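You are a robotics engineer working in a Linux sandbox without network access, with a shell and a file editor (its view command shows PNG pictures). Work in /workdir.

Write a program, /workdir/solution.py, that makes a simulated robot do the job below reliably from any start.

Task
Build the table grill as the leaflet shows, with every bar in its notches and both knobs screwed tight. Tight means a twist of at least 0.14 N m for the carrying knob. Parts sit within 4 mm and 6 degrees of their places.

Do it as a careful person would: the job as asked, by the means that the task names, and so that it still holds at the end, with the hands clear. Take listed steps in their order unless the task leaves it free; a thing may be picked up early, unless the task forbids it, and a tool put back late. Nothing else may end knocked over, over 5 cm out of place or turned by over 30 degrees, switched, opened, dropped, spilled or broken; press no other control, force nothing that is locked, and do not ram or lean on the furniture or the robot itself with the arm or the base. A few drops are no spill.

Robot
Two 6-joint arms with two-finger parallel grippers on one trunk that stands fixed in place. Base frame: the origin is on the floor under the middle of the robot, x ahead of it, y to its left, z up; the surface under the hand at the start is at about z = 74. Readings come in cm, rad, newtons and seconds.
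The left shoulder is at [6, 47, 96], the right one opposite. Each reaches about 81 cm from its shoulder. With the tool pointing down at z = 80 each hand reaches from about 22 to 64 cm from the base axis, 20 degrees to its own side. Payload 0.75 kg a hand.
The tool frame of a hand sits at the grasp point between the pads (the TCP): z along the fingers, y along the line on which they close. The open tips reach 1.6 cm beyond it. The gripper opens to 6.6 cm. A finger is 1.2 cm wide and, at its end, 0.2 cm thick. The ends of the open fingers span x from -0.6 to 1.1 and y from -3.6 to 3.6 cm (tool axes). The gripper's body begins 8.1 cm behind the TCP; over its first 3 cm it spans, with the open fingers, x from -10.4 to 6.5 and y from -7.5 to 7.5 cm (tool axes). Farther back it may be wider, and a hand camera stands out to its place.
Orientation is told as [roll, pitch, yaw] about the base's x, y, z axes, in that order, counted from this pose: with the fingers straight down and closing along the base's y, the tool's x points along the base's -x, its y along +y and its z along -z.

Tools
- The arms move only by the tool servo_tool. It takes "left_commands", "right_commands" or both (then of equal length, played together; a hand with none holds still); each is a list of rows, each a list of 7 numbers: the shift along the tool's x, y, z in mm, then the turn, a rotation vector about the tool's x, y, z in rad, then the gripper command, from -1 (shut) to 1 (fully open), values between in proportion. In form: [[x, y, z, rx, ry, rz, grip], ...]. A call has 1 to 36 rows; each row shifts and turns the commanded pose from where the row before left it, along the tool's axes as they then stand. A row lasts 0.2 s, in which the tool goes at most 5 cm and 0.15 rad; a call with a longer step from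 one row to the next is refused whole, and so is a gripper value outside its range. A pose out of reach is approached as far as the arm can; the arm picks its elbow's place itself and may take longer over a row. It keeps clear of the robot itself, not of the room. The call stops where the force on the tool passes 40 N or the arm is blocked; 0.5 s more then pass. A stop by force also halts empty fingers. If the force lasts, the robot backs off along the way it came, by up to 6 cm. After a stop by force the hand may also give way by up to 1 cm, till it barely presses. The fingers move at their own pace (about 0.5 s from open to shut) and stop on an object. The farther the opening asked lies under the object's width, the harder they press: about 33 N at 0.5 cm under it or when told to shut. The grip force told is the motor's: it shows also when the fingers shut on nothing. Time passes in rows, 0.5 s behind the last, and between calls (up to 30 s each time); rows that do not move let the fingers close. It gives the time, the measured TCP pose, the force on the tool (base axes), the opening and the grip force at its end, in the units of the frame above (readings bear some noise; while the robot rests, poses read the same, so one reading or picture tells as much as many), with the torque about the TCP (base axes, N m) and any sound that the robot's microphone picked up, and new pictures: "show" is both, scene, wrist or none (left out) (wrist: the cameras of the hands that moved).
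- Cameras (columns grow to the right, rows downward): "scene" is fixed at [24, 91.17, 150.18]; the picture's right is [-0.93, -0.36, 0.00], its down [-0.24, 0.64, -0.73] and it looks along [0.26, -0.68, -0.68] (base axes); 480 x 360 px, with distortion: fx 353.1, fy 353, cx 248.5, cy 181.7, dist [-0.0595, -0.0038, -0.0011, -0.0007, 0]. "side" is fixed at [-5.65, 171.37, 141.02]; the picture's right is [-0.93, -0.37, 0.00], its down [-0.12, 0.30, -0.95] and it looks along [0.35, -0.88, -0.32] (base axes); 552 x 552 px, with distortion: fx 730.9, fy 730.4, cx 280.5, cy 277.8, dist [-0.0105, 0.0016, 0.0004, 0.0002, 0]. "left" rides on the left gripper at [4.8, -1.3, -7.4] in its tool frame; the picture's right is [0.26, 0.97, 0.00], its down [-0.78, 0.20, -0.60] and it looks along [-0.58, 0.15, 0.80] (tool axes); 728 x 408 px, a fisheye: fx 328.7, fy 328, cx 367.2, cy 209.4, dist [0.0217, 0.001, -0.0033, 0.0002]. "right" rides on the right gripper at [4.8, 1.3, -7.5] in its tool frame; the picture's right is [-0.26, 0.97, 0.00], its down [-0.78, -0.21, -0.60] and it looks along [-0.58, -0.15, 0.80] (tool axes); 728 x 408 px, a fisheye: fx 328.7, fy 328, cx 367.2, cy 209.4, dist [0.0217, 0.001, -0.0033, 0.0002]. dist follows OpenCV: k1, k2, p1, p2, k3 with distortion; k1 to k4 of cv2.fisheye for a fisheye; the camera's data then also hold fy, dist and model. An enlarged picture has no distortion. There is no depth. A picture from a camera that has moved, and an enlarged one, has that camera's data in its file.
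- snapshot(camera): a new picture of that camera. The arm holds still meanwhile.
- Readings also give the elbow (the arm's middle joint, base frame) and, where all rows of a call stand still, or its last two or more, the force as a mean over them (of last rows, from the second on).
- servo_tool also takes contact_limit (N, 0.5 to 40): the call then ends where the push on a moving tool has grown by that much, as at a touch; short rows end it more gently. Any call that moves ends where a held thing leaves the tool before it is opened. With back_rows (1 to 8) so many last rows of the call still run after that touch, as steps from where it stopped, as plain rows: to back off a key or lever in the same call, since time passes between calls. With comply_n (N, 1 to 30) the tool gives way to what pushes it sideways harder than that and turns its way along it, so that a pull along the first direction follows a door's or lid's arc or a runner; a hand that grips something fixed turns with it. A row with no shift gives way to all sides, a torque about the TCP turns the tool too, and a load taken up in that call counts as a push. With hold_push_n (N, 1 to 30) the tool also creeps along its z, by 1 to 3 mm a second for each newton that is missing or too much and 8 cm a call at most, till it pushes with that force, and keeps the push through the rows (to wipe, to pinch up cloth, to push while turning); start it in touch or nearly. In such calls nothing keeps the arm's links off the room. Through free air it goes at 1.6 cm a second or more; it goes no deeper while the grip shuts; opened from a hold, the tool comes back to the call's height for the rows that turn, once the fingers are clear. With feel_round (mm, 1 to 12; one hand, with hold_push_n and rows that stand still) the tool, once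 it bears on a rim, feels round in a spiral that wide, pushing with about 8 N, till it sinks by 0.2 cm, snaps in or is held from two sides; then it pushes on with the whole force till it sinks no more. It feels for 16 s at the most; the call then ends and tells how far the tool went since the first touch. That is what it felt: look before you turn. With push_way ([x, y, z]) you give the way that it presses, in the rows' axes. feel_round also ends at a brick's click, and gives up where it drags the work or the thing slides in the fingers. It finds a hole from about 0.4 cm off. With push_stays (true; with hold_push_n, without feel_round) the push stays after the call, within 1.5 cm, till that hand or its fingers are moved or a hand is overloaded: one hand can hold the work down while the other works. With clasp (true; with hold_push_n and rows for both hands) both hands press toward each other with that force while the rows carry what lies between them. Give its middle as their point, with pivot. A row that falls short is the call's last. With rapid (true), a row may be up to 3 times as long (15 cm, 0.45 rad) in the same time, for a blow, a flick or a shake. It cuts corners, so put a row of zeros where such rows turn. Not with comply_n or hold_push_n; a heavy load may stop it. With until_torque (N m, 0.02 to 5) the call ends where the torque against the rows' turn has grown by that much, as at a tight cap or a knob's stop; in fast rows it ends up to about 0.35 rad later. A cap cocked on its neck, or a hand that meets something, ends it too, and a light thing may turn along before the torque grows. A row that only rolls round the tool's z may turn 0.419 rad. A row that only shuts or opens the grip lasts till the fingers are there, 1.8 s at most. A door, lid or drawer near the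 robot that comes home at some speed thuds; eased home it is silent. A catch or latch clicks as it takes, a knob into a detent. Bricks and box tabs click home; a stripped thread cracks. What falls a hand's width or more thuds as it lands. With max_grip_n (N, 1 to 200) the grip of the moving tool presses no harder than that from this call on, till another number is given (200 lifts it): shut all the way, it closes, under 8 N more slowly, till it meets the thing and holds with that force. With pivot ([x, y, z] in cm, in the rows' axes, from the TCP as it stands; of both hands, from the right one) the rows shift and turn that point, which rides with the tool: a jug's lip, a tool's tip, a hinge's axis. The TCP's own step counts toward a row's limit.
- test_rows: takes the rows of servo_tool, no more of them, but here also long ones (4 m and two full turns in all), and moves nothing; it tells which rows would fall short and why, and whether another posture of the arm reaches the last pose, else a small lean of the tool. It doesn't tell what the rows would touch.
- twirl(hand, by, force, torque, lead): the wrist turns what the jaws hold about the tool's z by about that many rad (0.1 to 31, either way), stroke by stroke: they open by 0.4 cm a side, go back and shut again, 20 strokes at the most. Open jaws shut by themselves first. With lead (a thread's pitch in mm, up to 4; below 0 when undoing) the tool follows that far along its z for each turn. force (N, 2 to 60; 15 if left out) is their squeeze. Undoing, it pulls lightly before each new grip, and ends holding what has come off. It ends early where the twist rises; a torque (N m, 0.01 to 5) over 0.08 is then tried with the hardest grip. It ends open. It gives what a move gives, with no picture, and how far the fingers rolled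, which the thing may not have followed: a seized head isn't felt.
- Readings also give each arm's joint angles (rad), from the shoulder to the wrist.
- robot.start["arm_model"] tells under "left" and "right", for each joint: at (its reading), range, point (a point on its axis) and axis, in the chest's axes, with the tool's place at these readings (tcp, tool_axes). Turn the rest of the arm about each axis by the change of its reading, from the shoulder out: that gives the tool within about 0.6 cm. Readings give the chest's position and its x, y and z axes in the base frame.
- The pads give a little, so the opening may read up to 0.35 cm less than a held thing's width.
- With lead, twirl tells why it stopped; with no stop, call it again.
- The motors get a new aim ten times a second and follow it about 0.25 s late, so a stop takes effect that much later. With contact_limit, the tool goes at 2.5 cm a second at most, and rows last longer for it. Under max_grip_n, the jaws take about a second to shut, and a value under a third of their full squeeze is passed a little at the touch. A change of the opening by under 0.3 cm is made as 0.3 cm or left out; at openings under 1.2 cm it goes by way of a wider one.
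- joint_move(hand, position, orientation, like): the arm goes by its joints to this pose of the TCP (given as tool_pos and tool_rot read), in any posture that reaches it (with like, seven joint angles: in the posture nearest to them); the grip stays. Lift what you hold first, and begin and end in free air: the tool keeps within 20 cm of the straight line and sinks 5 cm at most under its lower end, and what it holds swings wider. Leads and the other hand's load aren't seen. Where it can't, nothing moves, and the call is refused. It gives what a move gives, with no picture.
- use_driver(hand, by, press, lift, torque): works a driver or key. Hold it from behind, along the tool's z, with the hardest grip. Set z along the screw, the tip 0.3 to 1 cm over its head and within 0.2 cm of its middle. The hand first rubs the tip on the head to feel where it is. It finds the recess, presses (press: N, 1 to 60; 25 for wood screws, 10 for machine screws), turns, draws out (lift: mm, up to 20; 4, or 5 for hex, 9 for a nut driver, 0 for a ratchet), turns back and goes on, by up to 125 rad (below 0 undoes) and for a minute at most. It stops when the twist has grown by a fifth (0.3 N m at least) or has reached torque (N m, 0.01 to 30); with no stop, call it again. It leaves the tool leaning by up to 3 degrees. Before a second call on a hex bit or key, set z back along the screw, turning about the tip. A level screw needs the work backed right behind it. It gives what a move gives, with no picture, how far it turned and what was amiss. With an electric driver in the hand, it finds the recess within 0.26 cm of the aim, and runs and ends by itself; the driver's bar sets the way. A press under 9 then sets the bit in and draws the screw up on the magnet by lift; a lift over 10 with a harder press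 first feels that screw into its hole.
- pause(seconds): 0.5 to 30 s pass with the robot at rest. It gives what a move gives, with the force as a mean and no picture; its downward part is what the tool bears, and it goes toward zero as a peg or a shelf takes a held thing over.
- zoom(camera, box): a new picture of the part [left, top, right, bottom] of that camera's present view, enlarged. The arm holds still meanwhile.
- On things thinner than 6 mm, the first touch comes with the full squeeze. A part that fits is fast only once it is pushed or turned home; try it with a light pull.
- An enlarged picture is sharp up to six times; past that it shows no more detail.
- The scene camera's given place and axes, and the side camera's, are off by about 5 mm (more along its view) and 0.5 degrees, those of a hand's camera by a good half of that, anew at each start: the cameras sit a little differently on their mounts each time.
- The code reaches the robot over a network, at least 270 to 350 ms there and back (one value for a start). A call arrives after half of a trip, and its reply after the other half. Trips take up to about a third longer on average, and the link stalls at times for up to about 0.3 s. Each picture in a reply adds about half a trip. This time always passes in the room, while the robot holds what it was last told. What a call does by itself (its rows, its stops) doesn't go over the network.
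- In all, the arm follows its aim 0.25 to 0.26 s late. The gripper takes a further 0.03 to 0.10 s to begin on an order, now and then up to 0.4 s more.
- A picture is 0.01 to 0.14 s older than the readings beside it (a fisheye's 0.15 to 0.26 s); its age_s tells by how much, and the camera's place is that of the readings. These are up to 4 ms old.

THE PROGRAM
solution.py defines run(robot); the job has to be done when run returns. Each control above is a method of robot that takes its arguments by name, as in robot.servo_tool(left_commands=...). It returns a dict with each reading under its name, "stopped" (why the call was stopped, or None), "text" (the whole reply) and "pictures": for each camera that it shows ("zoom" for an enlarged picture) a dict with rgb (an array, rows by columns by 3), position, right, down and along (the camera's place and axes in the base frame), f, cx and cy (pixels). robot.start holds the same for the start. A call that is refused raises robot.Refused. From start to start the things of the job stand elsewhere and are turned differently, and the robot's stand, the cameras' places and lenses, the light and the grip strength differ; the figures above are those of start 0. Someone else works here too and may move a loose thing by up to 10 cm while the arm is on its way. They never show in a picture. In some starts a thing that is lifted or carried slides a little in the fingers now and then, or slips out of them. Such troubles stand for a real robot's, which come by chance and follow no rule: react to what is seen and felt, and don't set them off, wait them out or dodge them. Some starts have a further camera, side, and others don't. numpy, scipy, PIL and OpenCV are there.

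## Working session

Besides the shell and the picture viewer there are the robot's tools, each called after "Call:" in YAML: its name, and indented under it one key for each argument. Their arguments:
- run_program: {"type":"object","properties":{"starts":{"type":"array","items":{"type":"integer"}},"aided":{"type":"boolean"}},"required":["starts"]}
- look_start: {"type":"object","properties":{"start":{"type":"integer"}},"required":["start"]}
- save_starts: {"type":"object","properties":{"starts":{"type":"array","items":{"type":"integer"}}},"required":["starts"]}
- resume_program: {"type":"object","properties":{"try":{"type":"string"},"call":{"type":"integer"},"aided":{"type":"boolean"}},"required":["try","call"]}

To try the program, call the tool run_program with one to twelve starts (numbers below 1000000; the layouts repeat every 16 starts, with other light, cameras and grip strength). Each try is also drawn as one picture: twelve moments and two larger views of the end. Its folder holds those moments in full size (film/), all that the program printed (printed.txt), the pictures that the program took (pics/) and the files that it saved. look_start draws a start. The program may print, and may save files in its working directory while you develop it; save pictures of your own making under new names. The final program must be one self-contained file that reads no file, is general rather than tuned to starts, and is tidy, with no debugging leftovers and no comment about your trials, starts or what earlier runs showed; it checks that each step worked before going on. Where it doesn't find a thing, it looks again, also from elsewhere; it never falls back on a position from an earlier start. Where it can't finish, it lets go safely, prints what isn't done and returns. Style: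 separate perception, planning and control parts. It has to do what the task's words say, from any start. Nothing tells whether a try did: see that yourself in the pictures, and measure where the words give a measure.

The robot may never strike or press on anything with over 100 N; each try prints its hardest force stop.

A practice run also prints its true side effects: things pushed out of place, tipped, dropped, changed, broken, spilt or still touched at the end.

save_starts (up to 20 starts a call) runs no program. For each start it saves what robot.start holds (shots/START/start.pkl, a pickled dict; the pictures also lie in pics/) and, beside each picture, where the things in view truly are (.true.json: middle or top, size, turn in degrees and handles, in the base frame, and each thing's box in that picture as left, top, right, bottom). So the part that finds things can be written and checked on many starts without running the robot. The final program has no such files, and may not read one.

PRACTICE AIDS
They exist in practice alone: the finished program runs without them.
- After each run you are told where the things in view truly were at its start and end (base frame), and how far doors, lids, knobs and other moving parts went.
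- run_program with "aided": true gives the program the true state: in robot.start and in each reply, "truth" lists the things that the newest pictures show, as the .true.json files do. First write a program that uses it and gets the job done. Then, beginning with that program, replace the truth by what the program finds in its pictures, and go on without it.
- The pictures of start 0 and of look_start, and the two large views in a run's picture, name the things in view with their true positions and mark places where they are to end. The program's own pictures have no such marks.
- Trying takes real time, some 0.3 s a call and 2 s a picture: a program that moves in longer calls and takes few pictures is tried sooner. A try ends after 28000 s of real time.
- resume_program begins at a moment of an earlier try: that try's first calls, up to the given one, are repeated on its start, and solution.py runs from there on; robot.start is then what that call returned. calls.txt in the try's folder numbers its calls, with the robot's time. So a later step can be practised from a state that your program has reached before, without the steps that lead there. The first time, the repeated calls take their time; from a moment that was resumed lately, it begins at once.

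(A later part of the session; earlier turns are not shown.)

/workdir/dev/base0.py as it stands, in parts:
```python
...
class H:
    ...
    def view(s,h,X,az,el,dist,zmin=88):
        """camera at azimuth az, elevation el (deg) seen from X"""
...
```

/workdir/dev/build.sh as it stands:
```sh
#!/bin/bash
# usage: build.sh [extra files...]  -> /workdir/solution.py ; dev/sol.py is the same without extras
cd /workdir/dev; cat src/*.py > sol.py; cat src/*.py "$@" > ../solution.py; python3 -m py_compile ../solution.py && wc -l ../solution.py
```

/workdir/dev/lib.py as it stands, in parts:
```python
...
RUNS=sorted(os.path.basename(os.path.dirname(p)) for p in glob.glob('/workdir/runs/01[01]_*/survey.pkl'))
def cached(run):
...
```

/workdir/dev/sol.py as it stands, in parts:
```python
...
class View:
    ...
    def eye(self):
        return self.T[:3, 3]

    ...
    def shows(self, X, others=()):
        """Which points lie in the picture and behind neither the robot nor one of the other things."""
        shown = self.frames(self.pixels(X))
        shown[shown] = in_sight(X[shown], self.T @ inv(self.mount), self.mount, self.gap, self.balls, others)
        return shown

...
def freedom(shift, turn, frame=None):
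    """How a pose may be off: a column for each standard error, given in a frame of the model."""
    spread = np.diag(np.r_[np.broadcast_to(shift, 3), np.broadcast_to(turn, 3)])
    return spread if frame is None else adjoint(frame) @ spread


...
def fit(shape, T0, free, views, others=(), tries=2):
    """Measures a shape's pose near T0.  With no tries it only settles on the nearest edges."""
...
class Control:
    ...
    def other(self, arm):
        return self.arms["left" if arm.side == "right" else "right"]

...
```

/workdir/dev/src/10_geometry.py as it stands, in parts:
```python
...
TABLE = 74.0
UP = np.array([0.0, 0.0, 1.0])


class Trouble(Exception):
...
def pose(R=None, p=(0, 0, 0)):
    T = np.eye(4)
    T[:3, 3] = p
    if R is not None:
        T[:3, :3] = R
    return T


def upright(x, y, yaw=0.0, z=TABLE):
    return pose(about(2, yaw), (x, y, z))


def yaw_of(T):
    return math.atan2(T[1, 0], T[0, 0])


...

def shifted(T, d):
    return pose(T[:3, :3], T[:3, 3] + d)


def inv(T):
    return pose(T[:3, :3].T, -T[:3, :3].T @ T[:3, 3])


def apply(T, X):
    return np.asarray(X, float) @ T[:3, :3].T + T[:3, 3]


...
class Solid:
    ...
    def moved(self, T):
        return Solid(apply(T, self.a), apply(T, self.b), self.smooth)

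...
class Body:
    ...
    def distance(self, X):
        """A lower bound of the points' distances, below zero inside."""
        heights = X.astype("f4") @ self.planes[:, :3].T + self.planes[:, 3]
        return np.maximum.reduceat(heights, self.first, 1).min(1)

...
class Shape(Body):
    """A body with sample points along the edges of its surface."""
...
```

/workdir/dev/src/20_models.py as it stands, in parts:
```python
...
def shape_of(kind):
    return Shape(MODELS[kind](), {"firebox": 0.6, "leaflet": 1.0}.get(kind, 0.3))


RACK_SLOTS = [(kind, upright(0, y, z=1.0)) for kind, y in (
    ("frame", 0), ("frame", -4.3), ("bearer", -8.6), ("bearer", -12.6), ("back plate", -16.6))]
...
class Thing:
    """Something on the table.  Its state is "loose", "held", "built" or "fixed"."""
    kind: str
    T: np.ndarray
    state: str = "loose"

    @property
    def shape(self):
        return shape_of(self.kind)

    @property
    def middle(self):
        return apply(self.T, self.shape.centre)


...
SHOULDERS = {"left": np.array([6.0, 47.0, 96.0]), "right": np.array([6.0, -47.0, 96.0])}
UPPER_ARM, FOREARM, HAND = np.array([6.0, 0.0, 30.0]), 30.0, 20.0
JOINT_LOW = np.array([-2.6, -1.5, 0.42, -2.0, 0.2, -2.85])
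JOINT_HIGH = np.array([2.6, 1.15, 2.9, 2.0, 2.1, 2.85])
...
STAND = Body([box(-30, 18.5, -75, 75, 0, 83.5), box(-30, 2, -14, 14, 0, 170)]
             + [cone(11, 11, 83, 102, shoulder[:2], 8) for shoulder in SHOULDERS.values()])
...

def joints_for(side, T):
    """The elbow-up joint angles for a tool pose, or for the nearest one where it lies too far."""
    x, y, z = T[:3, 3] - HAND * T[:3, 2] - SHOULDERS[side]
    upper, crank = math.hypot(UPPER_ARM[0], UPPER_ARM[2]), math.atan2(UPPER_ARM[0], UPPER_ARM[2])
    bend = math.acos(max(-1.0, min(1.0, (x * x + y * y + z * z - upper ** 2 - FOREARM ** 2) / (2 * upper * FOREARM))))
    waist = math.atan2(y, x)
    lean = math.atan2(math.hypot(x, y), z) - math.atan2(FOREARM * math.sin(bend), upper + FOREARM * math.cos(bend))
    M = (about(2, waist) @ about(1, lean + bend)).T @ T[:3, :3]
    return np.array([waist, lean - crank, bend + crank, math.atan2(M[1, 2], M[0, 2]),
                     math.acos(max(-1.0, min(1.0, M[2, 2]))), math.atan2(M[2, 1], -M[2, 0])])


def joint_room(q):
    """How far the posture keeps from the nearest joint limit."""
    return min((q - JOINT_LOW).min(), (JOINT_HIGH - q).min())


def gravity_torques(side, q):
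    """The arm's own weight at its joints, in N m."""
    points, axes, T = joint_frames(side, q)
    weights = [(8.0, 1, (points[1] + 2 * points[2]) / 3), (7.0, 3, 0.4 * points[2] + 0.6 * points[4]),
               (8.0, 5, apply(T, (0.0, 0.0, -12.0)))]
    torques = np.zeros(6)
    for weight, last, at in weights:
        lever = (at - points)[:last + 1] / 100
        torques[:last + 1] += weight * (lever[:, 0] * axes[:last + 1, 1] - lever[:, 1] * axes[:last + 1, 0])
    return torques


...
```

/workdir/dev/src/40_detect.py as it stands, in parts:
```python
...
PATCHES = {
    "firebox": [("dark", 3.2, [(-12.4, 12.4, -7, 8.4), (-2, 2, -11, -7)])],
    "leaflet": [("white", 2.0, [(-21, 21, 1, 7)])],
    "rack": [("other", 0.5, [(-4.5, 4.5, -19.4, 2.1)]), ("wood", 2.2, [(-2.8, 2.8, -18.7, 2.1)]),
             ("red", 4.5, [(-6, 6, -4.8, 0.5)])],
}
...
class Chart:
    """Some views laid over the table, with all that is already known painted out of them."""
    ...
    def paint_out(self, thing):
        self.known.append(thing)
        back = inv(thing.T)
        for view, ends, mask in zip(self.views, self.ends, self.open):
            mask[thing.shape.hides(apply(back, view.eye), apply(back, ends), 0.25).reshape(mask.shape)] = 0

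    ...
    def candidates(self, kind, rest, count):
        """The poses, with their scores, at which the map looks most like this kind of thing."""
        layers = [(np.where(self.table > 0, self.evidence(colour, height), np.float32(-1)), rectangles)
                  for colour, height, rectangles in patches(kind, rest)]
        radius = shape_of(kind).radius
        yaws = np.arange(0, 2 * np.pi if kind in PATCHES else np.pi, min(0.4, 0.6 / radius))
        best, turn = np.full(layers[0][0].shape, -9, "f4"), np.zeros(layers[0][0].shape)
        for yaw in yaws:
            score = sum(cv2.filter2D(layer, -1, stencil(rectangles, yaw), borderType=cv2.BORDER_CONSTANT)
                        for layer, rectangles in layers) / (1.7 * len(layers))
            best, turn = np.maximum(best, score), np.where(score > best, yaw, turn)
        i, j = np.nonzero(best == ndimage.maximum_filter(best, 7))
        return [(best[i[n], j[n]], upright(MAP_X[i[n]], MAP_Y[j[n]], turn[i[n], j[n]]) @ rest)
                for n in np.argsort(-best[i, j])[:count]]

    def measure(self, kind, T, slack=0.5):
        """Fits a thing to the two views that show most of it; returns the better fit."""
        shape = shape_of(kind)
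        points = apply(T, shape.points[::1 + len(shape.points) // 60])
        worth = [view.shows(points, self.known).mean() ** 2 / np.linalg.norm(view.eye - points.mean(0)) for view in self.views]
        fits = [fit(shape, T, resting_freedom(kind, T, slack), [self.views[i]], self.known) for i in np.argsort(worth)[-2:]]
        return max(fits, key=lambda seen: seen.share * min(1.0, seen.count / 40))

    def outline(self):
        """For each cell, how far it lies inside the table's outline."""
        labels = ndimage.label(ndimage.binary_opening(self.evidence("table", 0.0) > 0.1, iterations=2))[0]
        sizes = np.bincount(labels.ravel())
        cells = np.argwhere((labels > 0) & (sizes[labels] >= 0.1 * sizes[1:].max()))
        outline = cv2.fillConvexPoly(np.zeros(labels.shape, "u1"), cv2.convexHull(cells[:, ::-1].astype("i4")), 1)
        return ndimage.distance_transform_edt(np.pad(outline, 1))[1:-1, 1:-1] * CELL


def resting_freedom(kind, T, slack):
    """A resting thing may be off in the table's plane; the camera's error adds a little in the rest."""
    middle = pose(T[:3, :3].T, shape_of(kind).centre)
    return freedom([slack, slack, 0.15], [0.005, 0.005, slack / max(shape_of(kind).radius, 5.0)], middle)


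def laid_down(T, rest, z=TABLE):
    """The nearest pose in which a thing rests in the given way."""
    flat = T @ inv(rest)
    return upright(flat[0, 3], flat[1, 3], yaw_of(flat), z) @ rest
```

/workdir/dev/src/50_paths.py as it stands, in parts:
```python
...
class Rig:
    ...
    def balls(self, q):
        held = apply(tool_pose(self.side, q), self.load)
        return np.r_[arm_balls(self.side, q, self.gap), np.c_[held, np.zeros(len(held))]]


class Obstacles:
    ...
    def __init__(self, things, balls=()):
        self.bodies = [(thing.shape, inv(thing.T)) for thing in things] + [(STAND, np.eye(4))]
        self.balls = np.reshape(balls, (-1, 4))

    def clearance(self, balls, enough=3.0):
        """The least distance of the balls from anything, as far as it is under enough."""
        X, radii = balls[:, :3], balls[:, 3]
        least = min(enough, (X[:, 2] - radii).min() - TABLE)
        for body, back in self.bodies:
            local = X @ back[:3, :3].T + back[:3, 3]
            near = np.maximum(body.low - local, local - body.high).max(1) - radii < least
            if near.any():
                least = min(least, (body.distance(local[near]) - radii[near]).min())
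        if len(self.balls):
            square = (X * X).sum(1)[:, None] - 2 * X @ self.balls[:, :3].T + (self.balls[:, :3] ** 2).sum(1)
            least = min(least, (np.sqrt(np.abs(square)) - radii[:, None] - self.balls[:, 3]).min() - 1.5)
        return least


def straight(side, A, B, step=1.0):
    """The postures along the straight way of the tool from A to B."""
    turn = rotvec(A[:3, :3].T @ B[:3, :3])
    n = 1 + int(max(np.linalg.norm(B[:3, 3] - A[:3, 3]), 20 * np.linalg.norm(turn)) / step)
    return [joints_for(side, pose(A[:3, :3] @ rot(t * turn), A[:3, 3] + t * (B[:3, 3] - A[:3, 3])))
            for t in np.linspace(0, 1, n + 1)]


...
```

```bash
cd /workdir/dev && export OMP_NUM_THREADS=1 && python3 - <<'E'
s=open('src/40_detect.py').read()
a=s.index("    def measure(self"); b=s.index("    def outline(self")
s=s[:a]+'''    def measure(self, shape, T, slack):
        """Fits a shape to the two views that show most of it; returns the better fit."""
        points = apply(T, shape.points[::1 + len(shape.points) // 60])
        worth = [view.shows(points, self.known).mean() ** 2 / np.linalg.norm(view.eye - points.mean(0)) for view in self.views]
        fits = [fit(shape, T, resting_freedom(shape, T, slack), [self.views[i]], self.known) for i in np.argsort(worth)[-2:]]
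        return max(fits, key=lambda seen: seen.share * min(1.0, seen.count / 40))

    def find(self, kind, count, rests=(UPRIGHT,), parts=(), slack=0.5):
        """Up to count things of a kind, each resting in one of these ways and bearing these (kind, pose) parts."""
        shape = shape_of(kind)
        if parts:
            shape = Shape(shape.solids + [solid.moved(T) for part, T in parts for solid in shape_of(part).solids], 0.6)
        rated, found = [], []
        for rest in rests:
            for score, T in self.candidates(kind, rest, count + 3):
                if score > (0.2 if kind in PATCHES else 0.35):
                    for flip in (0, np.pi) if kind == "firebox" else (0,):
                        seen = self.measure(shape, T @ upright(0, 0, flip, 0), slack)
                        if seen.share > 0.4:
                            rated.append((score + seen.share, laid_down(seen.T, rest)))
        for rating, T in sorted(rated, key=lambda pair: -pair[0]):
            thing = Thing(kind, T)
            if len(found) < count and rating > 0.85 and not any(overlap(thing, other) for other in self.known):
                for new in [thing] + [Thing(part, T @ seat, carrier=thing) for part, seat in parts]:
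                    self.paint_out(new)
                found.append(thing)
        return found

'''+s[b:]
s=s.replace("""def resting_freedom(kind, T, slack):""","""def overlap(thing, other):
    \"\"\"Whether a good part of a thing lies within another's bounds.\"\"\"
    X = apply(inv(other.T) @ thing.T, thing.shape.points)
    return other.kind != "firebox" and ((X > other.shape.low - 0.1) & (X < other.shape.high + 0.1)).all(1).mean() > 0.15


def resting_freedom(shape, T, slack):""").replace("""    middle = pose(T[:3, :3].T, shape_of(kind).centre)
    return freedom([slack, slack, 0.15], [0.005, 0.005, slack / max(shape_of(kind).radius, 5.0)], middle)""","""    return freedom([slack, slack, 0.15], [0.005, 0.005, slack / max(shape.radius, 5.0)], pose(T[:3, :3].T, shape.centre))""")
s=s.replace("np.where(self.table > 0,","np.where(self.table > 1.2,")
s=s.replace('''"firebox": [("dark", 3.2, [(-12.4, 12.4, -7, 8.4), (-2, 2, -11, -7)])],''','''"firebox": [(colour, 3.2, [(-12.4, 12.4, -7, 8.4), (-2, 2, -11, -7)]) for colour in ("dark", "other")],''')
open('src/40_detect.py','w').write(s)

s=open('src/10_geometry.py').read()
s=s.replace("UP = np.array([0.0, 0.0, 1.0])\n","UP = np.array([0.0, 0.0, 1.0])\nUPRIGHT = np.eye(4)\n")
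s=s.replace("""def shifted(T, d):
    return pose(T[:3, :3], T[:3, 3] + d)
""","""def shifted(T, d):
    T = np.array(T)
    T[..., :3, 3] += d
    return T
""")
open('src/10_geometry.py','w').write(s)

s=open('src/20_models.py').read()
s=s.replace('''    """Something on the table.  Its state is "loose", "held", "built" or "fixed"."""
    kind: str
    T: np.ndarray
    state: str = "loose"
''','''    """Something on the table; the firebox or the rack may be its carrier, and it may be in a seat."""
    kind: str
    T: np.ndarray
    carrier: "Thing" = None
    seat: np.ndarray = None
''')
a=s.index("def joints_for"); b=s.index("def gravity_torques")
s=s[:a]+'''def joints_for(side, T):
    """The elbow-up joint angles for tool poses, or for the nearest ones where they lie too far."""
    x, y, z = np.moveaxis(T[..., :3, 3] - HAND * T[..., :3, 2] - SHOULDERS[side], -1, 0)
    upper, crank = math.hypot(UPPER_ARM[0], UPPER_ARM[2]), math.atan2(UPPER_ARM[0], UPPER_ARM[2])
    bend = np.arccos(np.clip((x * x + y * y + z * z - upper ** 2 - FOREARM ** 2) / (2 * upper * FOREARM), -1, 1))
    waist = np.arctan2(y, x)
    lean = np.arctan2(np.hypot(x, y), z) - np.arctan2(FOREARM * np.sin(bend), upper + FOREARM * np.cos(bend))
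    cos, sin, pitch = np.cos(waist)[..., None], np.sin(waist)[..., None], (lean + bend)[..., None]
    outward, sideways = cos * T[..., 0, :3] + sin * T[..., 1, :3], cos * T[..., 1, :3] - sin * T[..., 0, :3]
    across = np.cos(pitch) * outward - np.sin(pitch) * T[..., 2, :3]
    along = np.sin(pitch) * outward + np.cos(pitch) * T[..., 2, :3]
    return np.stack([waist, lean - crank, bend + crank, np.arctan2(sideways[..., 2], across[..., 2]),
                     np.arccos(np.clip(along[..., 2], -1, 1)), np.arctan2(along[..., 1], -along[..., 0])], -1)


def joint_room(q):
    """How far postures keep from the nearest joint limit."""
    return np.minimum(q - JOINT_LOW, JOINT_HIGH - q).min(-1)


'''+s[b:]
s=s.replace("JOINT_LOW = np.array([-2.6, -1.5, 0.42,","JOINT_LOW = np.array([-2.6, -1.5, 0.52,")
open('src/20_models.py','w').write(s)

s=open('src/50_paths.py').read()
a=s.index("    def clearance(self"); b=s.index("def straight")
s=s[:a]+'''    def clearance(self, balls, enough=3.0):
        """The least distance of a set of balls from anything, as far as it is under enough; or of each of many sets."""
        X, radii = balls[..., :3].reshape(-1, 3), balls[..., 3].ravel()
        gaps = np.minimum(enough, X[:, 2] - radii - TABLE)
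        low, high = X.min(0) - radii.max() - enough, X.max(0) + radii.max() + enough
        for body, back, centre in self.bodies:
            if (centre + body.radius > low).all() and (centre - body.radius < high).all():
                local = X @ back[:3, :3].T + back[:3, 3]
                near = np.flatnonzero(np.maximum(body.low - local, local - body.high).max(1) - radii < gaps)
                if len(near):
                    gaps[near] = np.minimum(gaps[near], body.distance(local[near]) - radii[near])
        if len(self.balls):
            square = (X * X).sum(1)[:, None] - 2 * X @ self.balls[:, :3].T + (self.balls[:, :3] ** 2).sum(1)
            gaps = np.minimum(gaps, (np.sqrt(np.abs(square)) - self.balls[:, 3]).min(1) - radii - 1.5)
        return gaps.reshape(balls.shape[:-1]).min(-1)


'''+s[b:]
s=s.replace("self.bodies = [(thing.shape, inv(thing.T)) for thing in things] + [(STAND, np.eye(4))]","self.bodies = [(thing.shape, inv(thing.T), thing.middle) for thing in things] + [(STAND, UPRIGHT, STAND.centre)]")
open('src/50_paths.py','w').write(s)
E
./build.sh; cat > d1.py <<'E'
from lib import *
for run in (sys.argv[1:] or RUNS):
    D,cal,V,L,T=cached(run); t0=time.time(); fr=sorted([t for t in L if t.kind=='frame'],key=lambda t:-t.T[1,3]); L.append(Thing('rack',shifted(fr[0].T,-UP)))
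    ch=Chart(list(V.values()),[]); out=[]
    for kind,n in (('firebox',1),('leaflet',1),('rack',1),('brick',3),('bar',6),('cup',1),('knob',2),('gutter',1)):
        F=ch.find(kind,n,parts=RACK_SLOTS if kind=='rack' else (),slack=1. if kind in PATCHES else .5); tr=[t for t in L if t.kind==kind]
        out.append('%s %s%s'%(kind,'MISSING '*(n-len(F)),'%.1f'%max(min([np.linalg.norm(t.T[:2,3]-f.T[:2,3]) for f in F]) for t in tr) if tr and F else ' '.join('(%.0f,%.0f,%.0f)'%(*f.T[:2,3],np.degrees(yaw_of(f.T))) for f in F)))
    print(run[4:],*out,'%.0fs'%(time.time()-t0))
    pickle.dump((ch.known,ch.table),open(f'../runs/{run}/found.pkl','wb'))
E
(python3 d1.py $(ls ../runs | grep '^01[01]' | head -7) > /tmp/a.txt & python3 d1.py $(ls ../runs | grep '^01[01]' | tail -7) > /tmp/b.txt; wait); cat /tmp/a.txt /tmp/b.txt
```

```text
1193 ../solution.py
start3 firebox 0.4 leaflet (63,-1,-88) rack 0.3 brick 0.5 bar 0.8 cup 0.2 knob (24,3,37) (29,-21,25) gutter 0.5 15s
start4 firebox 0.2 leaflet (77,-13,-88) rack 0.4 brick 0.2 bar 0.4 cup 0.2 knob (33,-4,62) (34,-11,0) gutter 0.3 14s
start16 firebox 0.4 leaflet (73,7,-87) rack 0.5 brick 0.5 bar 0.5 cup 0.4 knob (36,-18,-0) (59,22,-0) gutter 0.5 14s
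start17 firebox 0.2 leaflet (60,3,-96) rack 0.2 brick 0.5 bar 0.7 cup 0.1 knob (24,-35,62) (28,-15,61) gutter 0.5 14s
start18 firebox 0.1 leaflet (64,4,-91) rack 0.2 brick 0.4 bar 0.3 cup 0.4 knob (34,-3,0) (30,-23,-0) gutter 0.4 14s
start19 firebox 0.3 leaflet (63,-1,-88) rack 0.2 brick 0.5 bar 0.8 cup 0.1 knob (24,3,61) (29,-21,-0) gutter 0.5 15s
start21 firebox 0.4 leaflet (72,7,-80) rack 0.4 brick 0.3 bar 0.4 cup 0.5 knob (40,-4,-0) (41,9,62) gutter 0.5 15s
start23 firebox 0.2 leaflet (61,-6,-88) rack 0.2 brick 0.4 bar 0.7 cup 0.2 knob (22,10,-0) (21,-3,37) gutter 0.4 15s
start24 firebox 0.3 leaflet (63,-8,-90) rack 0.4 brick 0.4 bar 0.4 cup 0.4 knob (28,-15,62) (24,6,62) gutter 0.5 15s
start25 firebox 0.4 leaflet (69,-1,-91) rack 0.2 brick 0.2 bar 0.3 cup 0.3 knob (34,-18,61) (40,-23,0) gutter 0.4 15s
start26 firebox 0.6 leaflet (66,-2,-88) rack 0.5 brick 0.5 bar 0.7 cup 0.5 knob (26,1,37) (38,-18,62) gutter 0.8 15s
start27 firebox 0.6 leaflet (73,-3,-88) rack 0.4 brick 0.6 bar 0.9 cup 0.5 knob (38,-6,62) (34,-29,1) gutter 0.3 15s
start30 firebox 0.5 leaflet (72,15,-93) rack 0.6 brick 0.8 bar 0.9 cup 0.3 knob (40,8,62) (41,-1,-0) gutter 0.9 14s
start31 firebox 0.2 leaflet (61,-12,-90) rack 0.2 brick 0.3 bar 0.3 cup 0.1 knob (28,-7,62) (31,-21,61) gutter 0.6 13s
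```

```bash
cd /workdir && ls dev dev/src runs | head -120 && cat dev/build.sh && wc -l dev/src/*.py && cat dev/src/10_geometry.py
```

```text
dev:
a2.py
a3.py
a4.py
a_log.py
armfit.pkl
armfit.py
armfit2.py
armfit3.py
b1.py
b2.py
b3.py
b4.py
b5.py
b6.py
base0.py
bg.py
build.sh
d1.py
d2.py
fb.py
fb2.py
fb3.py
fb4.py
fb5.py
fb_T.pkl
fb_T2.pkl
fb_T3.pkl
fb_T4.pkl
fb_T5.pkl
fg.py
fg2.py
fg3.py
fg_P.pkl
fg_P2.pkl
geo.py
lay.py
layouts.pkl
lib.py
ortho.py
parts0.py
pfit.py
rk.py
rk2.py
rk_P.pkl
rk_T.pkl
sheet.py
sol.py
src
t.py
t_survey.py

dev/src:
10_geometry.py
20_models.py
30_measure.py
40_detect.py
50_paths.py
70_control.py

runs:
002_start0
003_start0
004_start0
005_start3
006_start3
007_start3
008_start17
008_start3
008_start7
009_start3
010_start3
010_start4
011_start16
011_start17
011_start18
011_start19
011_start21
011_start23
011_start24
011_start25
011_start26
011_start27
011_start30
011_start31
012_start35
#!/bin/bash
# usage: build.sh [extra files...]  -> /workdir/solution.py ; dev/sol.py is the same without extras
cd /workdir/dev; cat src/*.py > sol.py; cat src/*.py "$@" > ../solution.py; python3 -m py_compile ../solution.py && wc -l ../solution.py
  241 dev/src/10_geometry.py
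  232 dev/src/20_models.py
  269 dev/src/30_measure.py
  173 dev/src/40_detect.py
  107 dev/src/50_paths.py
  171 dev/src/70_control.py
 1193 total
"""Builds the table grill with two arms and their hand cameras.

Perception finds the parts by their colours and then measures them by fitting the edges of
their models to the pictures.  Planning chooses where the firebox is to stand, the grips, the
viewpoints and the ways.  Control moves the soft arms against their friction.  The job, at the
end of the file, works through the leaflet and checks each step.

Lengths are in cm and angles in rad; a pose is a 4 x 4 matrix in the base frame.
"""
import itertools
import math
from dataclasses import dataclass, field
from functools import lru_cache

import cv2
import numpy as np
from scipy import ndimage
from scipy.spatial.transform import Rotation

TABLE = 74.0
UP = np.array([0.0, 0.0, 1.0])
UPRIGHT = np.eye(4)


class Trouble(Exception):
    """A step did not go as planned; the text says how."""


# ======================================================================================
# Geometry
# ======================================================================================

def unit(v):
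    v = np.asarray(v, float)
    return v / (np.linalg.norm(v, axis=-1, keepdims=True) + 1e-12)


def rot(v):
    return cv2.Rodrigues(np.asarray(v, float))[0]


def rotvec(R):
    return Rotation.from_matrix(R).as_rotvec()


def about(axis, angle):
    """The rotation about coordinate axis 0, 1 or 2."""
    c, s = math.cos(angle), math.sin(angle)
    if axis == 2:
        return np.array([[c, -s, 0], [s, c, 0], [0, 0, 1.0]])
    if axis == 1:
        return np.array([[c, 0, s], [0, 1.0, 0], [-s, 0, c]])
    return np.array([[1.0, 0, 0], [0, c, -s], [0, s, c]])


def pose(R=None, p=(0, 0, 0)):
    T = np.eye(4)
    T[:3, 3] = p
    if R is not None:
        T[:3, :3] = R
    return T


def upright(x, y, yaw=0.0, z=TABLE):
    return pose(about(2, yaw), (x, y, z))


def yaw_of(T):
    return math.atan2(T[1, 0], T[0, 0])


def wrap(angle):
    return (angle + np.pi) % (2 * np.pi) - np.pi


def shifted(T, d):
    T = np.array(T)
    T[..., :3, 3] += d
    return T


def inv(T):
    return pose(T[:3, :3].T, -T[:3, :3].T @ T[:3, 3])


def apply(T, X):
    return np.asarray(X, float) @ T[:3, :3].T + T[:3, 3]


def twist(d):
    """The pose made of a shift d[:3] and a rotation vector d[3:]."""
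    return pose(rot(d[3:]), d[:3])


def untwist(T):
    return np.r_[T[:3, 3], rotvec(T[:3, :3])]


def adjoint(T):
    """Takes small twists from the frame T to the frame in which T is given."""
    R = T[:3, :3]
    return np.block([[R, np.cross(T[:3, 3], R.T).T], [np.zeros((3, 3)), R]])


def blend(A, B, t):
    return A @ twist(t * untwist(inv(A) @ B))


def nearest_rotation(M):
    u, _, vt = np.linalg.svd(M)
    return u @ vt


class Solid:
    """A convex body between two matching polygons.

    Where the body is round, its facet edges show only on its silhouette: "mantle" marks the
    edges that join the polygons as such, "ends" those of the polygons themselves.
    """

    def __init__(self, a, b, smooth=None):
        self.a, self.b, self.smooth = np.asarray(a, float), np.asarray(b, float), smooth

    def moved(self, T):
        return Solid(apply(T, self.a), apply(T, self.b), self.smooth)

    def edges(self):
        a, b = self.a, self.b
        on_ends = np.arange(3 * len(a)) < 2 * len(a)
        smooth = (on_ends & (self.smooth == "ends")) | (~on_ends & (self.smooth == "mantle"))
        return np.r_[a, b, a], np.r_[np.roll(a, -1, 0), np.roll(b, -1, 0), b], smooth

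    def planes(self):
        a, b = self.a, self.b
        a1, b1 = np.roll(a, -1, 0), np.roll(b, -1, 0)
        n = unit(np.r_[np.cross(b1 - a, b - a1), [np.cross(a, a1).sum(0)], [np.cross(b, b1).sum(0)]])
        p = np.r_[(a + a1 + b + b1) / 4, [a.mean(0)], [b.mean(0)]]
        n *= np.sign(((p - (a.mean(0) + b.mean(0)) / 2) * n).sum(1))[:, None]
        return np.c_[n, -(n * p).sum(1)]


def prism(polygon, low, high, axis=2):
    polygon = np.asarray(polygon, float)
    return Solid(np.insert(polygon, axis, low, 1), np.insert(polygon, axis, high, 1))


def box(x0, x1, y0, y1, z0, z1):
    return prism([(x0, y0), (x1, y0), (x1, y1), (x0, y1)], z0, z1)


def cone(r0, r1, z0, z1, centre=(0, 0), n=20):
    angles = np.arange(n) * 2 * np.pi / n
    circle = np.c_[np.cos(angles), np.sin(angles)]
    return Solid(np.insert(centre + r0 * circle, 2, z0, 1), np.insert(centre + r1 * circle, 2, z1, 1), "mantle")


def lathe(profile, centre=(0, 0), n=20):
    """The ring that a convex (radius, height) profile sweeps."""
    r, z = np.transpose(profile)
    cuts = [np.c_[centre[0] + r * np.cos(a), centre[1] + r * np.sin(a), z] for a in np.linspace(0, 2 * np.pi, n + 1)]
    return [Solid(a, b, "ends") for a, b in zip(cuts, cuts[1:])]


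def socket(x, y, half_x, half_y, wall, z0, z1, lead, lead_depth):
    """Four walls round a rectangular opening with a chamfered lead-in."""
    def cut(centre, half, s):
        return [(centre + s * half, z0), (centre + s * (half + wall), z0), (centre + s * (half + wall), z1),
                (centre + s * (half + lead), z1), (centre + s * half, z1 - lead_depth)]
    return [solid for s in (-1, 1) for solid in (
        prism(cut(x, half_x, s), y - half_y - wall, y + half_y + wall, 1),
        prism(cut(y, half_y, s), x - half_x - wall, x + half_x + wall, 0))]


def mirrored(polygon):
    return [(-x, z) for x, z in polygon]


class Body:
    """A union of convex solids that points and rays can be tested against."""

    def __init__(self, solids):
        self.solids = solids
        planes = [solid.planes() for solid in solids]
        self.planes = np.concatenate(planes).astype("f4")
        self.first = np.cumsum([0] + [len(p) for p in planes[:-1]])
        self.corners = np.concatenate([np.r_[solid.a, solid.b] for solid in solids])
        self.low, self.high = self.corners.min(0), self.corners.max(0)
        self.centre, self.radius = (self.low + self.high) / 2, np.linalg.norm(self.high - self.low) / 2

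    def distance(self, X):
        """A lower bound of the points' distances, below zero inside."""
        heights = X.astype("f4") @ self.planes[:, :3].T + self.planes[:, 3]
        return np.maximum.reduceat(heights, self.first, 1).min(1)

    def hides(self, eye, X, grow=0.0):
        """Which of the points this body, grown a little, hides from the eye."""
        rays = X - eye
        along = np.clip(rays @ (self.centre - eye) / (rays * rays).sum(1), 0, 1)
        hidden = np.linalg.norm(eye + along[:, None] * rays - self.centre, axis=1) < self.radius + 2 * grow
        if hidden.any():
            start = (self.planes[:, :3] @ eye + self.planes[:, 3] - grow).astype("f4")
            slope = rays[hidden].astype("f4") @ self.planes[:, :3].T
            with np.errstate(divide="ignore", invalid="ignore"):
                t = -start / slope
            enter = np.maximum.reduceat(np.where(slope < 0, t, 0), self.first, 1)
            leave = np.minimum.reduceat(np.where(slope >= 0, t, 1), self.first, 1)
            hidden[hidden] = (np.maximum(enter, 0) < np.minimum(leave, 1)).any(1)
        return hidden


class Shape(Body):
    """A body with sample points along the edges of its surface."""

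    def __init__(self, solids, step=0.4, wanted=None):
        super().__init__(solids)
        A, B, smooth = (np.concatenate(part) for part in zip(*(solid.edges() for solid in solids)))
        length = np.linalg.norm(B - A, axis=1)
        count = np.where(length > 0.15, np.maximum(1, np.round(length / step)), 0).astype(int)
        edge = np.repeat(np.arange(len(A)), count)
        X = A[edge] + np.concatenate([(np.arange(n) + 0.5) / n for n in count if n])[:, None] * (B - A)[edge]
        D = unit(B - A)[edge]
        # A small ring of probes round a sample tells a true edge from a seam between two solids.
        u = unit(np.cross(D, [0.31, 0.53, 0.79]))
        ring = np.stack([np.cos(a) * u + np.sin(a) * np.cross(D, u) for a in np.arange(48) * np.pi / 24 + 0.013])
        inside = np.stack([self.distance(X + 0.01 * probe) < 0 for probe in ring])
        filled = inside.sum(0)
        keep = ((filled > 0) & (filled < 46) & (np.abs(filled - 24) > 2)) | (smooth[edge] & (filled < 30))
        keep &= np.isin(np.arange(len(X)), np.unique(np.c_[X, np.abs(D)].round(2), axis=0, return_index=True)[1])
        if wanted:
            keep &= wanted(X)
        self.points, self.directions, self.smooth = X[keep], D[keep], smooth[edge][keep]
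        self.normals = unit(-(ring * inside[:, :, None]).sum(0))[keep]
        self.spacing = (length / np.maximum(count, 1))[edge][keep]

    def visible(self, eye):
        """The indices of the edge samples that show from the eye."""
        X = self.points + 0.004 * self.normals
        rays = unit(X - eye)
        sharp = ~self.smooth | (np.abs((rays * self.normals).sum(1)) < 0.16)
        index = np.flatnonzero(sharp & (np.abs((rays * self.directions).sum(1)) < 0.985))
        return index[~self.hides(eye, X[index])]
```

```bash
cd /workdir && cat dev/src/20_models.py
```

```text
# ======================================================================================
# Models of the things.  Each stands upright on its origin with its length along x; the
# firebox has its grease ring toward -y.
# ======================================================================================

def plate(polygons, thickness):
    return [prism(polygon, -thickness / 2, thickness / 2, 1) for polygon in polygons]


def firebox_solids():
    solids = [box(-11.4, 11.4, -7, 7, 2.0, 2.4), cone(2.07, 2.07, 2.0, 2.4, (0, -9.1))]
    solids += socket(0, 0, 11.1, 6.7, 0.3, 2.4, 4.2, 0.08, 0.13)
    solids += socket(0, 8.14, 10.05, 0.18, 0.3, 2.0, 4.6, 0.14, 0.24)
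    solids += lathe([(1.67, 2.4), (2.07, 2.4), (2.07, 3.4), (1.82, 3.4), (1.67, 3.25)], (0, -9.1))
    for x in (-7.2, 0, 7.2):
        solids += socket(x, 0, 2.67, 5.57, 0.315, 2.4, 3.0, 0.15, 0.22)
    for s in (-1, 1):
        solids += socket(s * 12.05, 0, 0.25, 6.55, 0.3, 2.0, 5.0, 0.15, 0.25)
        solids += [box(s * 6.2, s * 6.8, *rest) for rest in (
            (-7.78, -7.0, 2.0, 6.6), (-10.18, -6.82, 6.6, 7.18), (-10.18, -9.68, 7.18, 8.18), (-7.32, -6.82, 7.18, 8.18))]
        solids += [box(s * 9.7, s * 11.1, t * 5.4, t * 6.8, 0, 2.0) for t in (-1, 1)]
    return solids


def brick_solids():
    return [box(-5.5, 5.5, -2.6, 2.6, 0, 2.6)]


def cup_solids():
    return [cone(1.6, 1.6, 0, 0.2)] + lathe([(1.45, 0.2), (1.6, 0.2), (1.6, 3.2), (1.45, 3.2)])


def gutter_solids():
    return [box(-10, 10, -1.1, 1.1, 0.3, 0.45)] + socket(0, 0, 9.85, 0.95, 0.15, 0.45, 1.7, 0.001, 0.01)


def frame_solids():
    ear = [(5.06, 6.5), (6.5, 6.5), (6.5, 7.5), (5.18, 7.5), (5.06, 7.3)]
    return plate([[(-6.5, 0.3), (-6.2, 0), (6.2, 0), (6.5, 0.3), (6.5, 6.5), (-6.5, 6.5)], ear, mirrored(ear),
                  [(-4.54, 6.5), (4.54, 6.5), (4.54, 7.3), (4.42, 7.5), (-4.42, 7.5), (-4.54, 7.3)],
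                  [(-2.6, 7.5), (2.6, 7.5), (0.9, 9.2), (-0.9, 9.2)]], 0.4) + [
        cone(0.7, 0.7, 9.1, 9.6), cone(0.29, 0.29, 9.6, 10.8)]


def bearer_solids():
    foot = [(12.44, 0), (13.1, 0), (13.1, 0.8), (12.31, 0.8), (12.31, 0.15)]
    end = [(9, 1.6), (13.1, 1.6), (13.1, 2.4), (9.8, 2.4)]
    teeth = [[(x - 1.8, 1.6), (x + 1.8, 1.6), (x + 1, 2.4), (x - 1, 2.4)] for x in (-7.2, -3.6, 0, 3.6, 7.2)]
    return plate([[(-13.1, 0.8), (13.1, 0.8), (13.1, 1.6), (-13.1, 1.6)], foot, mirrored(foot), end, mirrored(end),
                  [(-11.66, 0), (11.66, 0), (11.79, 0.15), (11.79, 0.8), (-11.79, 0.8), (-11.79, 0.15)]] + teeth, 0.4)


def bar_solids():
    slope = [(0, 0.3), (0.9, 1.2), (0.69, 1.29), (0, 0.6)]
    lip = [(0.9, 1.2), (0.9, 1.9), (0.69, 1.9), (0.69, 1.29)]
    leg = [(0, 0), (0.7, 0), (0.7, 1.05), (0, 0.35)]
    return ([prism(p, -7.5, 7.5, 0) for p in (slope, mirrored(slope), lip, mirrored(lip))]
            + [prism(p, s * 5.2, s * 5.67, 0) for p in (leg, mirrored(leg)) for s in (-1, 1)])


def back_plate_solids():
    half = [(9.7, 0), (10, 0.3), (10, 8.84), (8.34, 10.5)]
    return plate([half + mirrored(half)[::-1]], 0.26)


def knob_solids():
    return [cone(1.09, 1.09, 0, 1.8), cone(1.5, 1.5, 1.8, 3.23), cone(1.5, 1.1, 3.23, 3.63)]


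def rack_solids():
    """The wooden rack; its plates stand across it, along x."""
    walls = [2.1, 0.3, -0.3, -4.0, -4.6, -8.35, -8.85, -12.35, -12.85, -16.4, -16.8, -18.75]
    return [box(-4.5, 4.5, -19.4, 2.1, 0, 0.5)] + [box(-2.8, 2.8, a, b, 0.5, 2.37) for a, b in zip(walls[::2], walls[1::2])]


def leaflet_solids():
    """The leaflet on its stand; it faces -y."""
    return [prism([(-0.4, 0), (15.4, 26.2), (18, 0)], -21, 21, 0)]


MODELS = {"firebox": firebox_solids, "brick": brick_solids, "cup": cup_solids, "gutter": gutter_solids,
          "frame": frame_solids, "bearer": bearer_solids, "bar": bar_solids, "back plate": back_plate_solids,
          "knob": knob_solids, "rack": rack_solids, "leaflet": leaflet_solids}


@lru_cache(None)
def shape_of(kind):
    return Shape(MODELS[kind](), {"firebox": 0.6, "leaflet": 1.0}.get(kind, 0.3))


RACK_SLOTS = [(kind, upright(0, y, z=1.0)) for kind, y in (
    ("frame", 0), ("frame", -4.3), ("bearer", -8.6), ("bearer", -12.6), ("back plate", -16.6))]

# The leaflet's steps in their order: the kind of part and its seats in the firebox's frame.
STEPS = [
    ("brick", [upright(x, 0, np.pi / 2, 2.4) for x in (-7.2, 0, 7.2)]),
    ("cup", [upright(0, -9.1, 0, 2.4)]),
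    ("gutter", [upright(0, -8.5, 0, 6.9)]),
    ("frame", [upright(x, 0, np.pi / 2, 2.4) for x in (-12.05, 12.05)]),
    ("bearer", [upright(0, y, 0, 8.1) for y in (4.8, -4.8)]),
    ("bar", [upright(x, 0, np.pi / 2, 9.4) for x in (-9, -5.4, -1.8, 1.8, 5.4, 9)]),
    ("back plate", [upright(0, 8.14, 0, 2.4)]),
    ("knob", [upright(x, 0, 0, 12.0) for x in (-12.05, 12.05)]),
]


@dataclass(eq=False)
class Thing:
    """Something on the table; the firebox or the rack may be its carrier, and it may be in a seat."""
    kind: str
    T: np.ndarray
    carrier: "Thing" = None
    seat: np.ndarray = None

    @property
    def shape(self):
        return shape_of(self.kind)

    @property
    def middle(self):
        return apply(self.T, self.shape.centre)


# ======================================================================================
# Model of the robot.  An arm's joints are waist, shoulder, elbow, forearm roll, wrist bend
# and wrist roll.
# ======================================================================================

SHOULDERS = {"left": np.array([6.0, 47.0, 96.0]), "right": np.array([6.0, -47.0, 96.0])}
UPPER_ARM, FOREARM, HAND = np.array([6.0, 0.0, 30.0]), 30.0, 20.0
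JOINT_LOW = np.array([-2.6, -1.5, 0.52, -2.0, 0.2, -2.85])
JOINT_HIGH = np.array([2.6, 1.15, 2.9, 2.0, 2.1, 2.85])
FINGERS_DOWN = np.diag([-1.0, 1.0, -1.0])
WIDE_OPEN = 6.6
FINGERTIP = np.array([0.4, 0.0, 1.55])
STAND = Body([box(-30, 18.5, -75, 75, 0, 83.5), box(-30, 2, -14, 14, 0, 170)]
             + [cone(11, 11, 83, 102, shoulder[:2], 8) for shoulder in SHOULDERS.values()])


def joint_frames(side, q):
    """The points and axes of the six joints, and the pose of the tool."""
    waist = about(2, q[0])
    fore = waist @ about(1, q[1] + q[2])
    rolled = fore @ about(2, q[3])
    R = rolled @ about(1, q[4]) @ about(2, q[5])
    shoulder = SHOULDERS[side]
    elbow = shoulder + waist @ about(1, q[1]) @ UPPER_ARM
    wrist = elbow + FOREARM * fore[:, 2]
    return (np.array([shoulder, shoulder, elbow, elbow, wrist, wrist]),
            np.array([UP, waist[:, 1], waist[:, 1], fore[:, 2], rolled[:, 1], R[:, 2]]),
            pose(R, wrist + HAND * R[:, 2]))


def tool_pose(side, q):
    return joint_frames(side, q)[2]


def joints_for(side, T):
    """The elbow-up joint angles for tool poses, or for the nearest ones where they lie too far."""
    x, y, z = np.moveaxis(T[..., :3, 3] - HAND * T[..., :3, 2] - SHOULDERS[side], -1, 0)
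    upper, crank = math.hypot(UPPER_ARM[0], UPPER_ARM[2]), math.atan2(UPPER_ARM[0], UPPER_ARM[2])
    bend = np.arccos(np.clip((x * x + y * y + z * z - upper ** 2 - FOREARM ** 2) / (2 * upper * FOREARM), -1, 1))
    waist = np.arctan2(y, x)
    lean = np.arctan2(np.hypot(x, y), z) - np.arctan2(FOREARM * np.sin(bend), upper + FOREARM * np.cos(bend))
    cos, sin, pitch = np.cos(waist)[..., None], np.sin(waist)[..., None], (lean + bend)[..., None]
    outward, sideways = cos * T[..., 0, :3] + sin * T[..., 1, :3], cos * T[..., 1, :3] - sin * T[..., 0, :3]
    across = np.cos(pitch) * outward - np.sin(pitch) * T[..., 2, :3]
    along = np.sin(pitch) * outward + np.cos(pitch) * T[..., 2, :3]
    return np.stack([waist, lean - crank, bend + crank, np.arctan2(sideways[..., 2], across[..., 2]),
                     np.arccos(np.clip(along[..., 2], -1, 1)), np.arctan2(along[..., 1], -along[..., 0])], -1)


def joint_room(q):
    """How far postures keep from the nearest joint limit."""
    return np.minimum(q - JOINT_LOW, JOINT_HIGH - q).min(-1)


def gravity_torques(side, q):
    """The arm's own weight at its joints, in N m."""
    points, axes, T = joint_frames(side, q)
    weights = [(8.0, 1, (points[1] + 2 * points[2]) / 3), (7.0, 3, 0.4 * points[2] + 0.6 * points[4]),
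               (8.0, 5, apply(T, (0.0, 0.0, -12.0)))]
    torques = np.zeros(6)
    for weight, last, at in weights:
        lever = (at - points)[:last + 1] / 100
        torques[:last + 1] += weight * (lever[:, 0] * axes[:last + 1, 1] - lever[:, 1] * axes[:last + 1, 0])
    return torques


def finger_solids(gap, whole=True):
    """Both fingers in the tool's frame: their tapering ends and, if whole, their roots."""
    def slab(outline, s, inner, outer):
        return Solid(*[[(x, s * (gap / 2 + 0.1 * (1.55 - z) + depth(z)), z) for x, z in outline] for depth in (inner, outer)])
    solids = []
    for s in (-1, 1):
        solids.append(slab([(-0.11, 1.55), (0.9, 1.55), (1.78, -3), (-1.74, -3)], s, lambda z: 0, lambda z: 0.67 - 0.33 * z))
        if whole:
            solids += [slab(outline, s, lambda z: 0, lambda z: 1.9) for outline in (
                [(1.78, -3), (2.3, -5.5), (-2.8, -5.5), (-1.74, -3)],
                [(2.1, -4.3), (3.0, -5.1), (3.2, -5.9), (2.6, -6.9), (2.6, -8.5), (-2.2, -8.5), (-3.0, -5.9)])]
        else:
            solids.append(slab([(0.29, -0.25), (0.83, -3), (-0.7, -3)], s, lambda z: -0.012, lambda z: 0.05))
    return solids


@lru_cache(None)
def fingers(gap):
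    return Body(finger_solids(gap))


@lru_cache(None)
def hand_balls(gap):
    """Balls (x, y, z, radius) that cover the hand, fine at the fingertips."""
    balls = [(0, y, -9.7, 2.6) for y in (-6, -3, 0, 3, 6)] + [(0, 0, z, 4.0) for z in (-13, -17, -21)]
    balls += [(5.2, y, -9.2, 2.0) for y in (-1.3, 1.3)] + [(-9.6, y, -11.8, 3.0) for y in (-1.3, 1.3)] + [(-5.5, 0, -12.5, 2.5)]
    for s in (-1, 1):
        for z in (1.45, 1.1, 0.7, 0.2, -0.4, -1.1, -1.9, -2.8, -4.0, -5.5, -7.2):
            radius = min(0.33 - 0.165 * z, 1.1)
            low, high = max(0.45 + 0.36 * (z - 2.5), -3.0) - 0.2 + radius, min(1.2 - 0.19 * z + 0.8 * (z < -5), 3.2) - radius
            for x in np.linspace(low, high, max(2, round((high - low) / max(radius, 0.3)))):
                balls.append((x, s * (gap / 2 + 0.1 * (1.55 - z) + radius), z, radius))
    return np.array(balls)


def arm_balls(side, q, gap):
    """Balls that cover the forearm and the hand."""
    points, _, T = joint_frames(side, q)
    hand = hand_balls(round(gap, 1))
    forearm = points[2] + np.linspace(0, 0.85, 6)[:, None] * (points[4] - points[2])
    return np.r_[np.c_[forearm, np.full(6, 4.0)], np.c_[apply(T, hand[:, :3]), hand[:, 3]]]
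```

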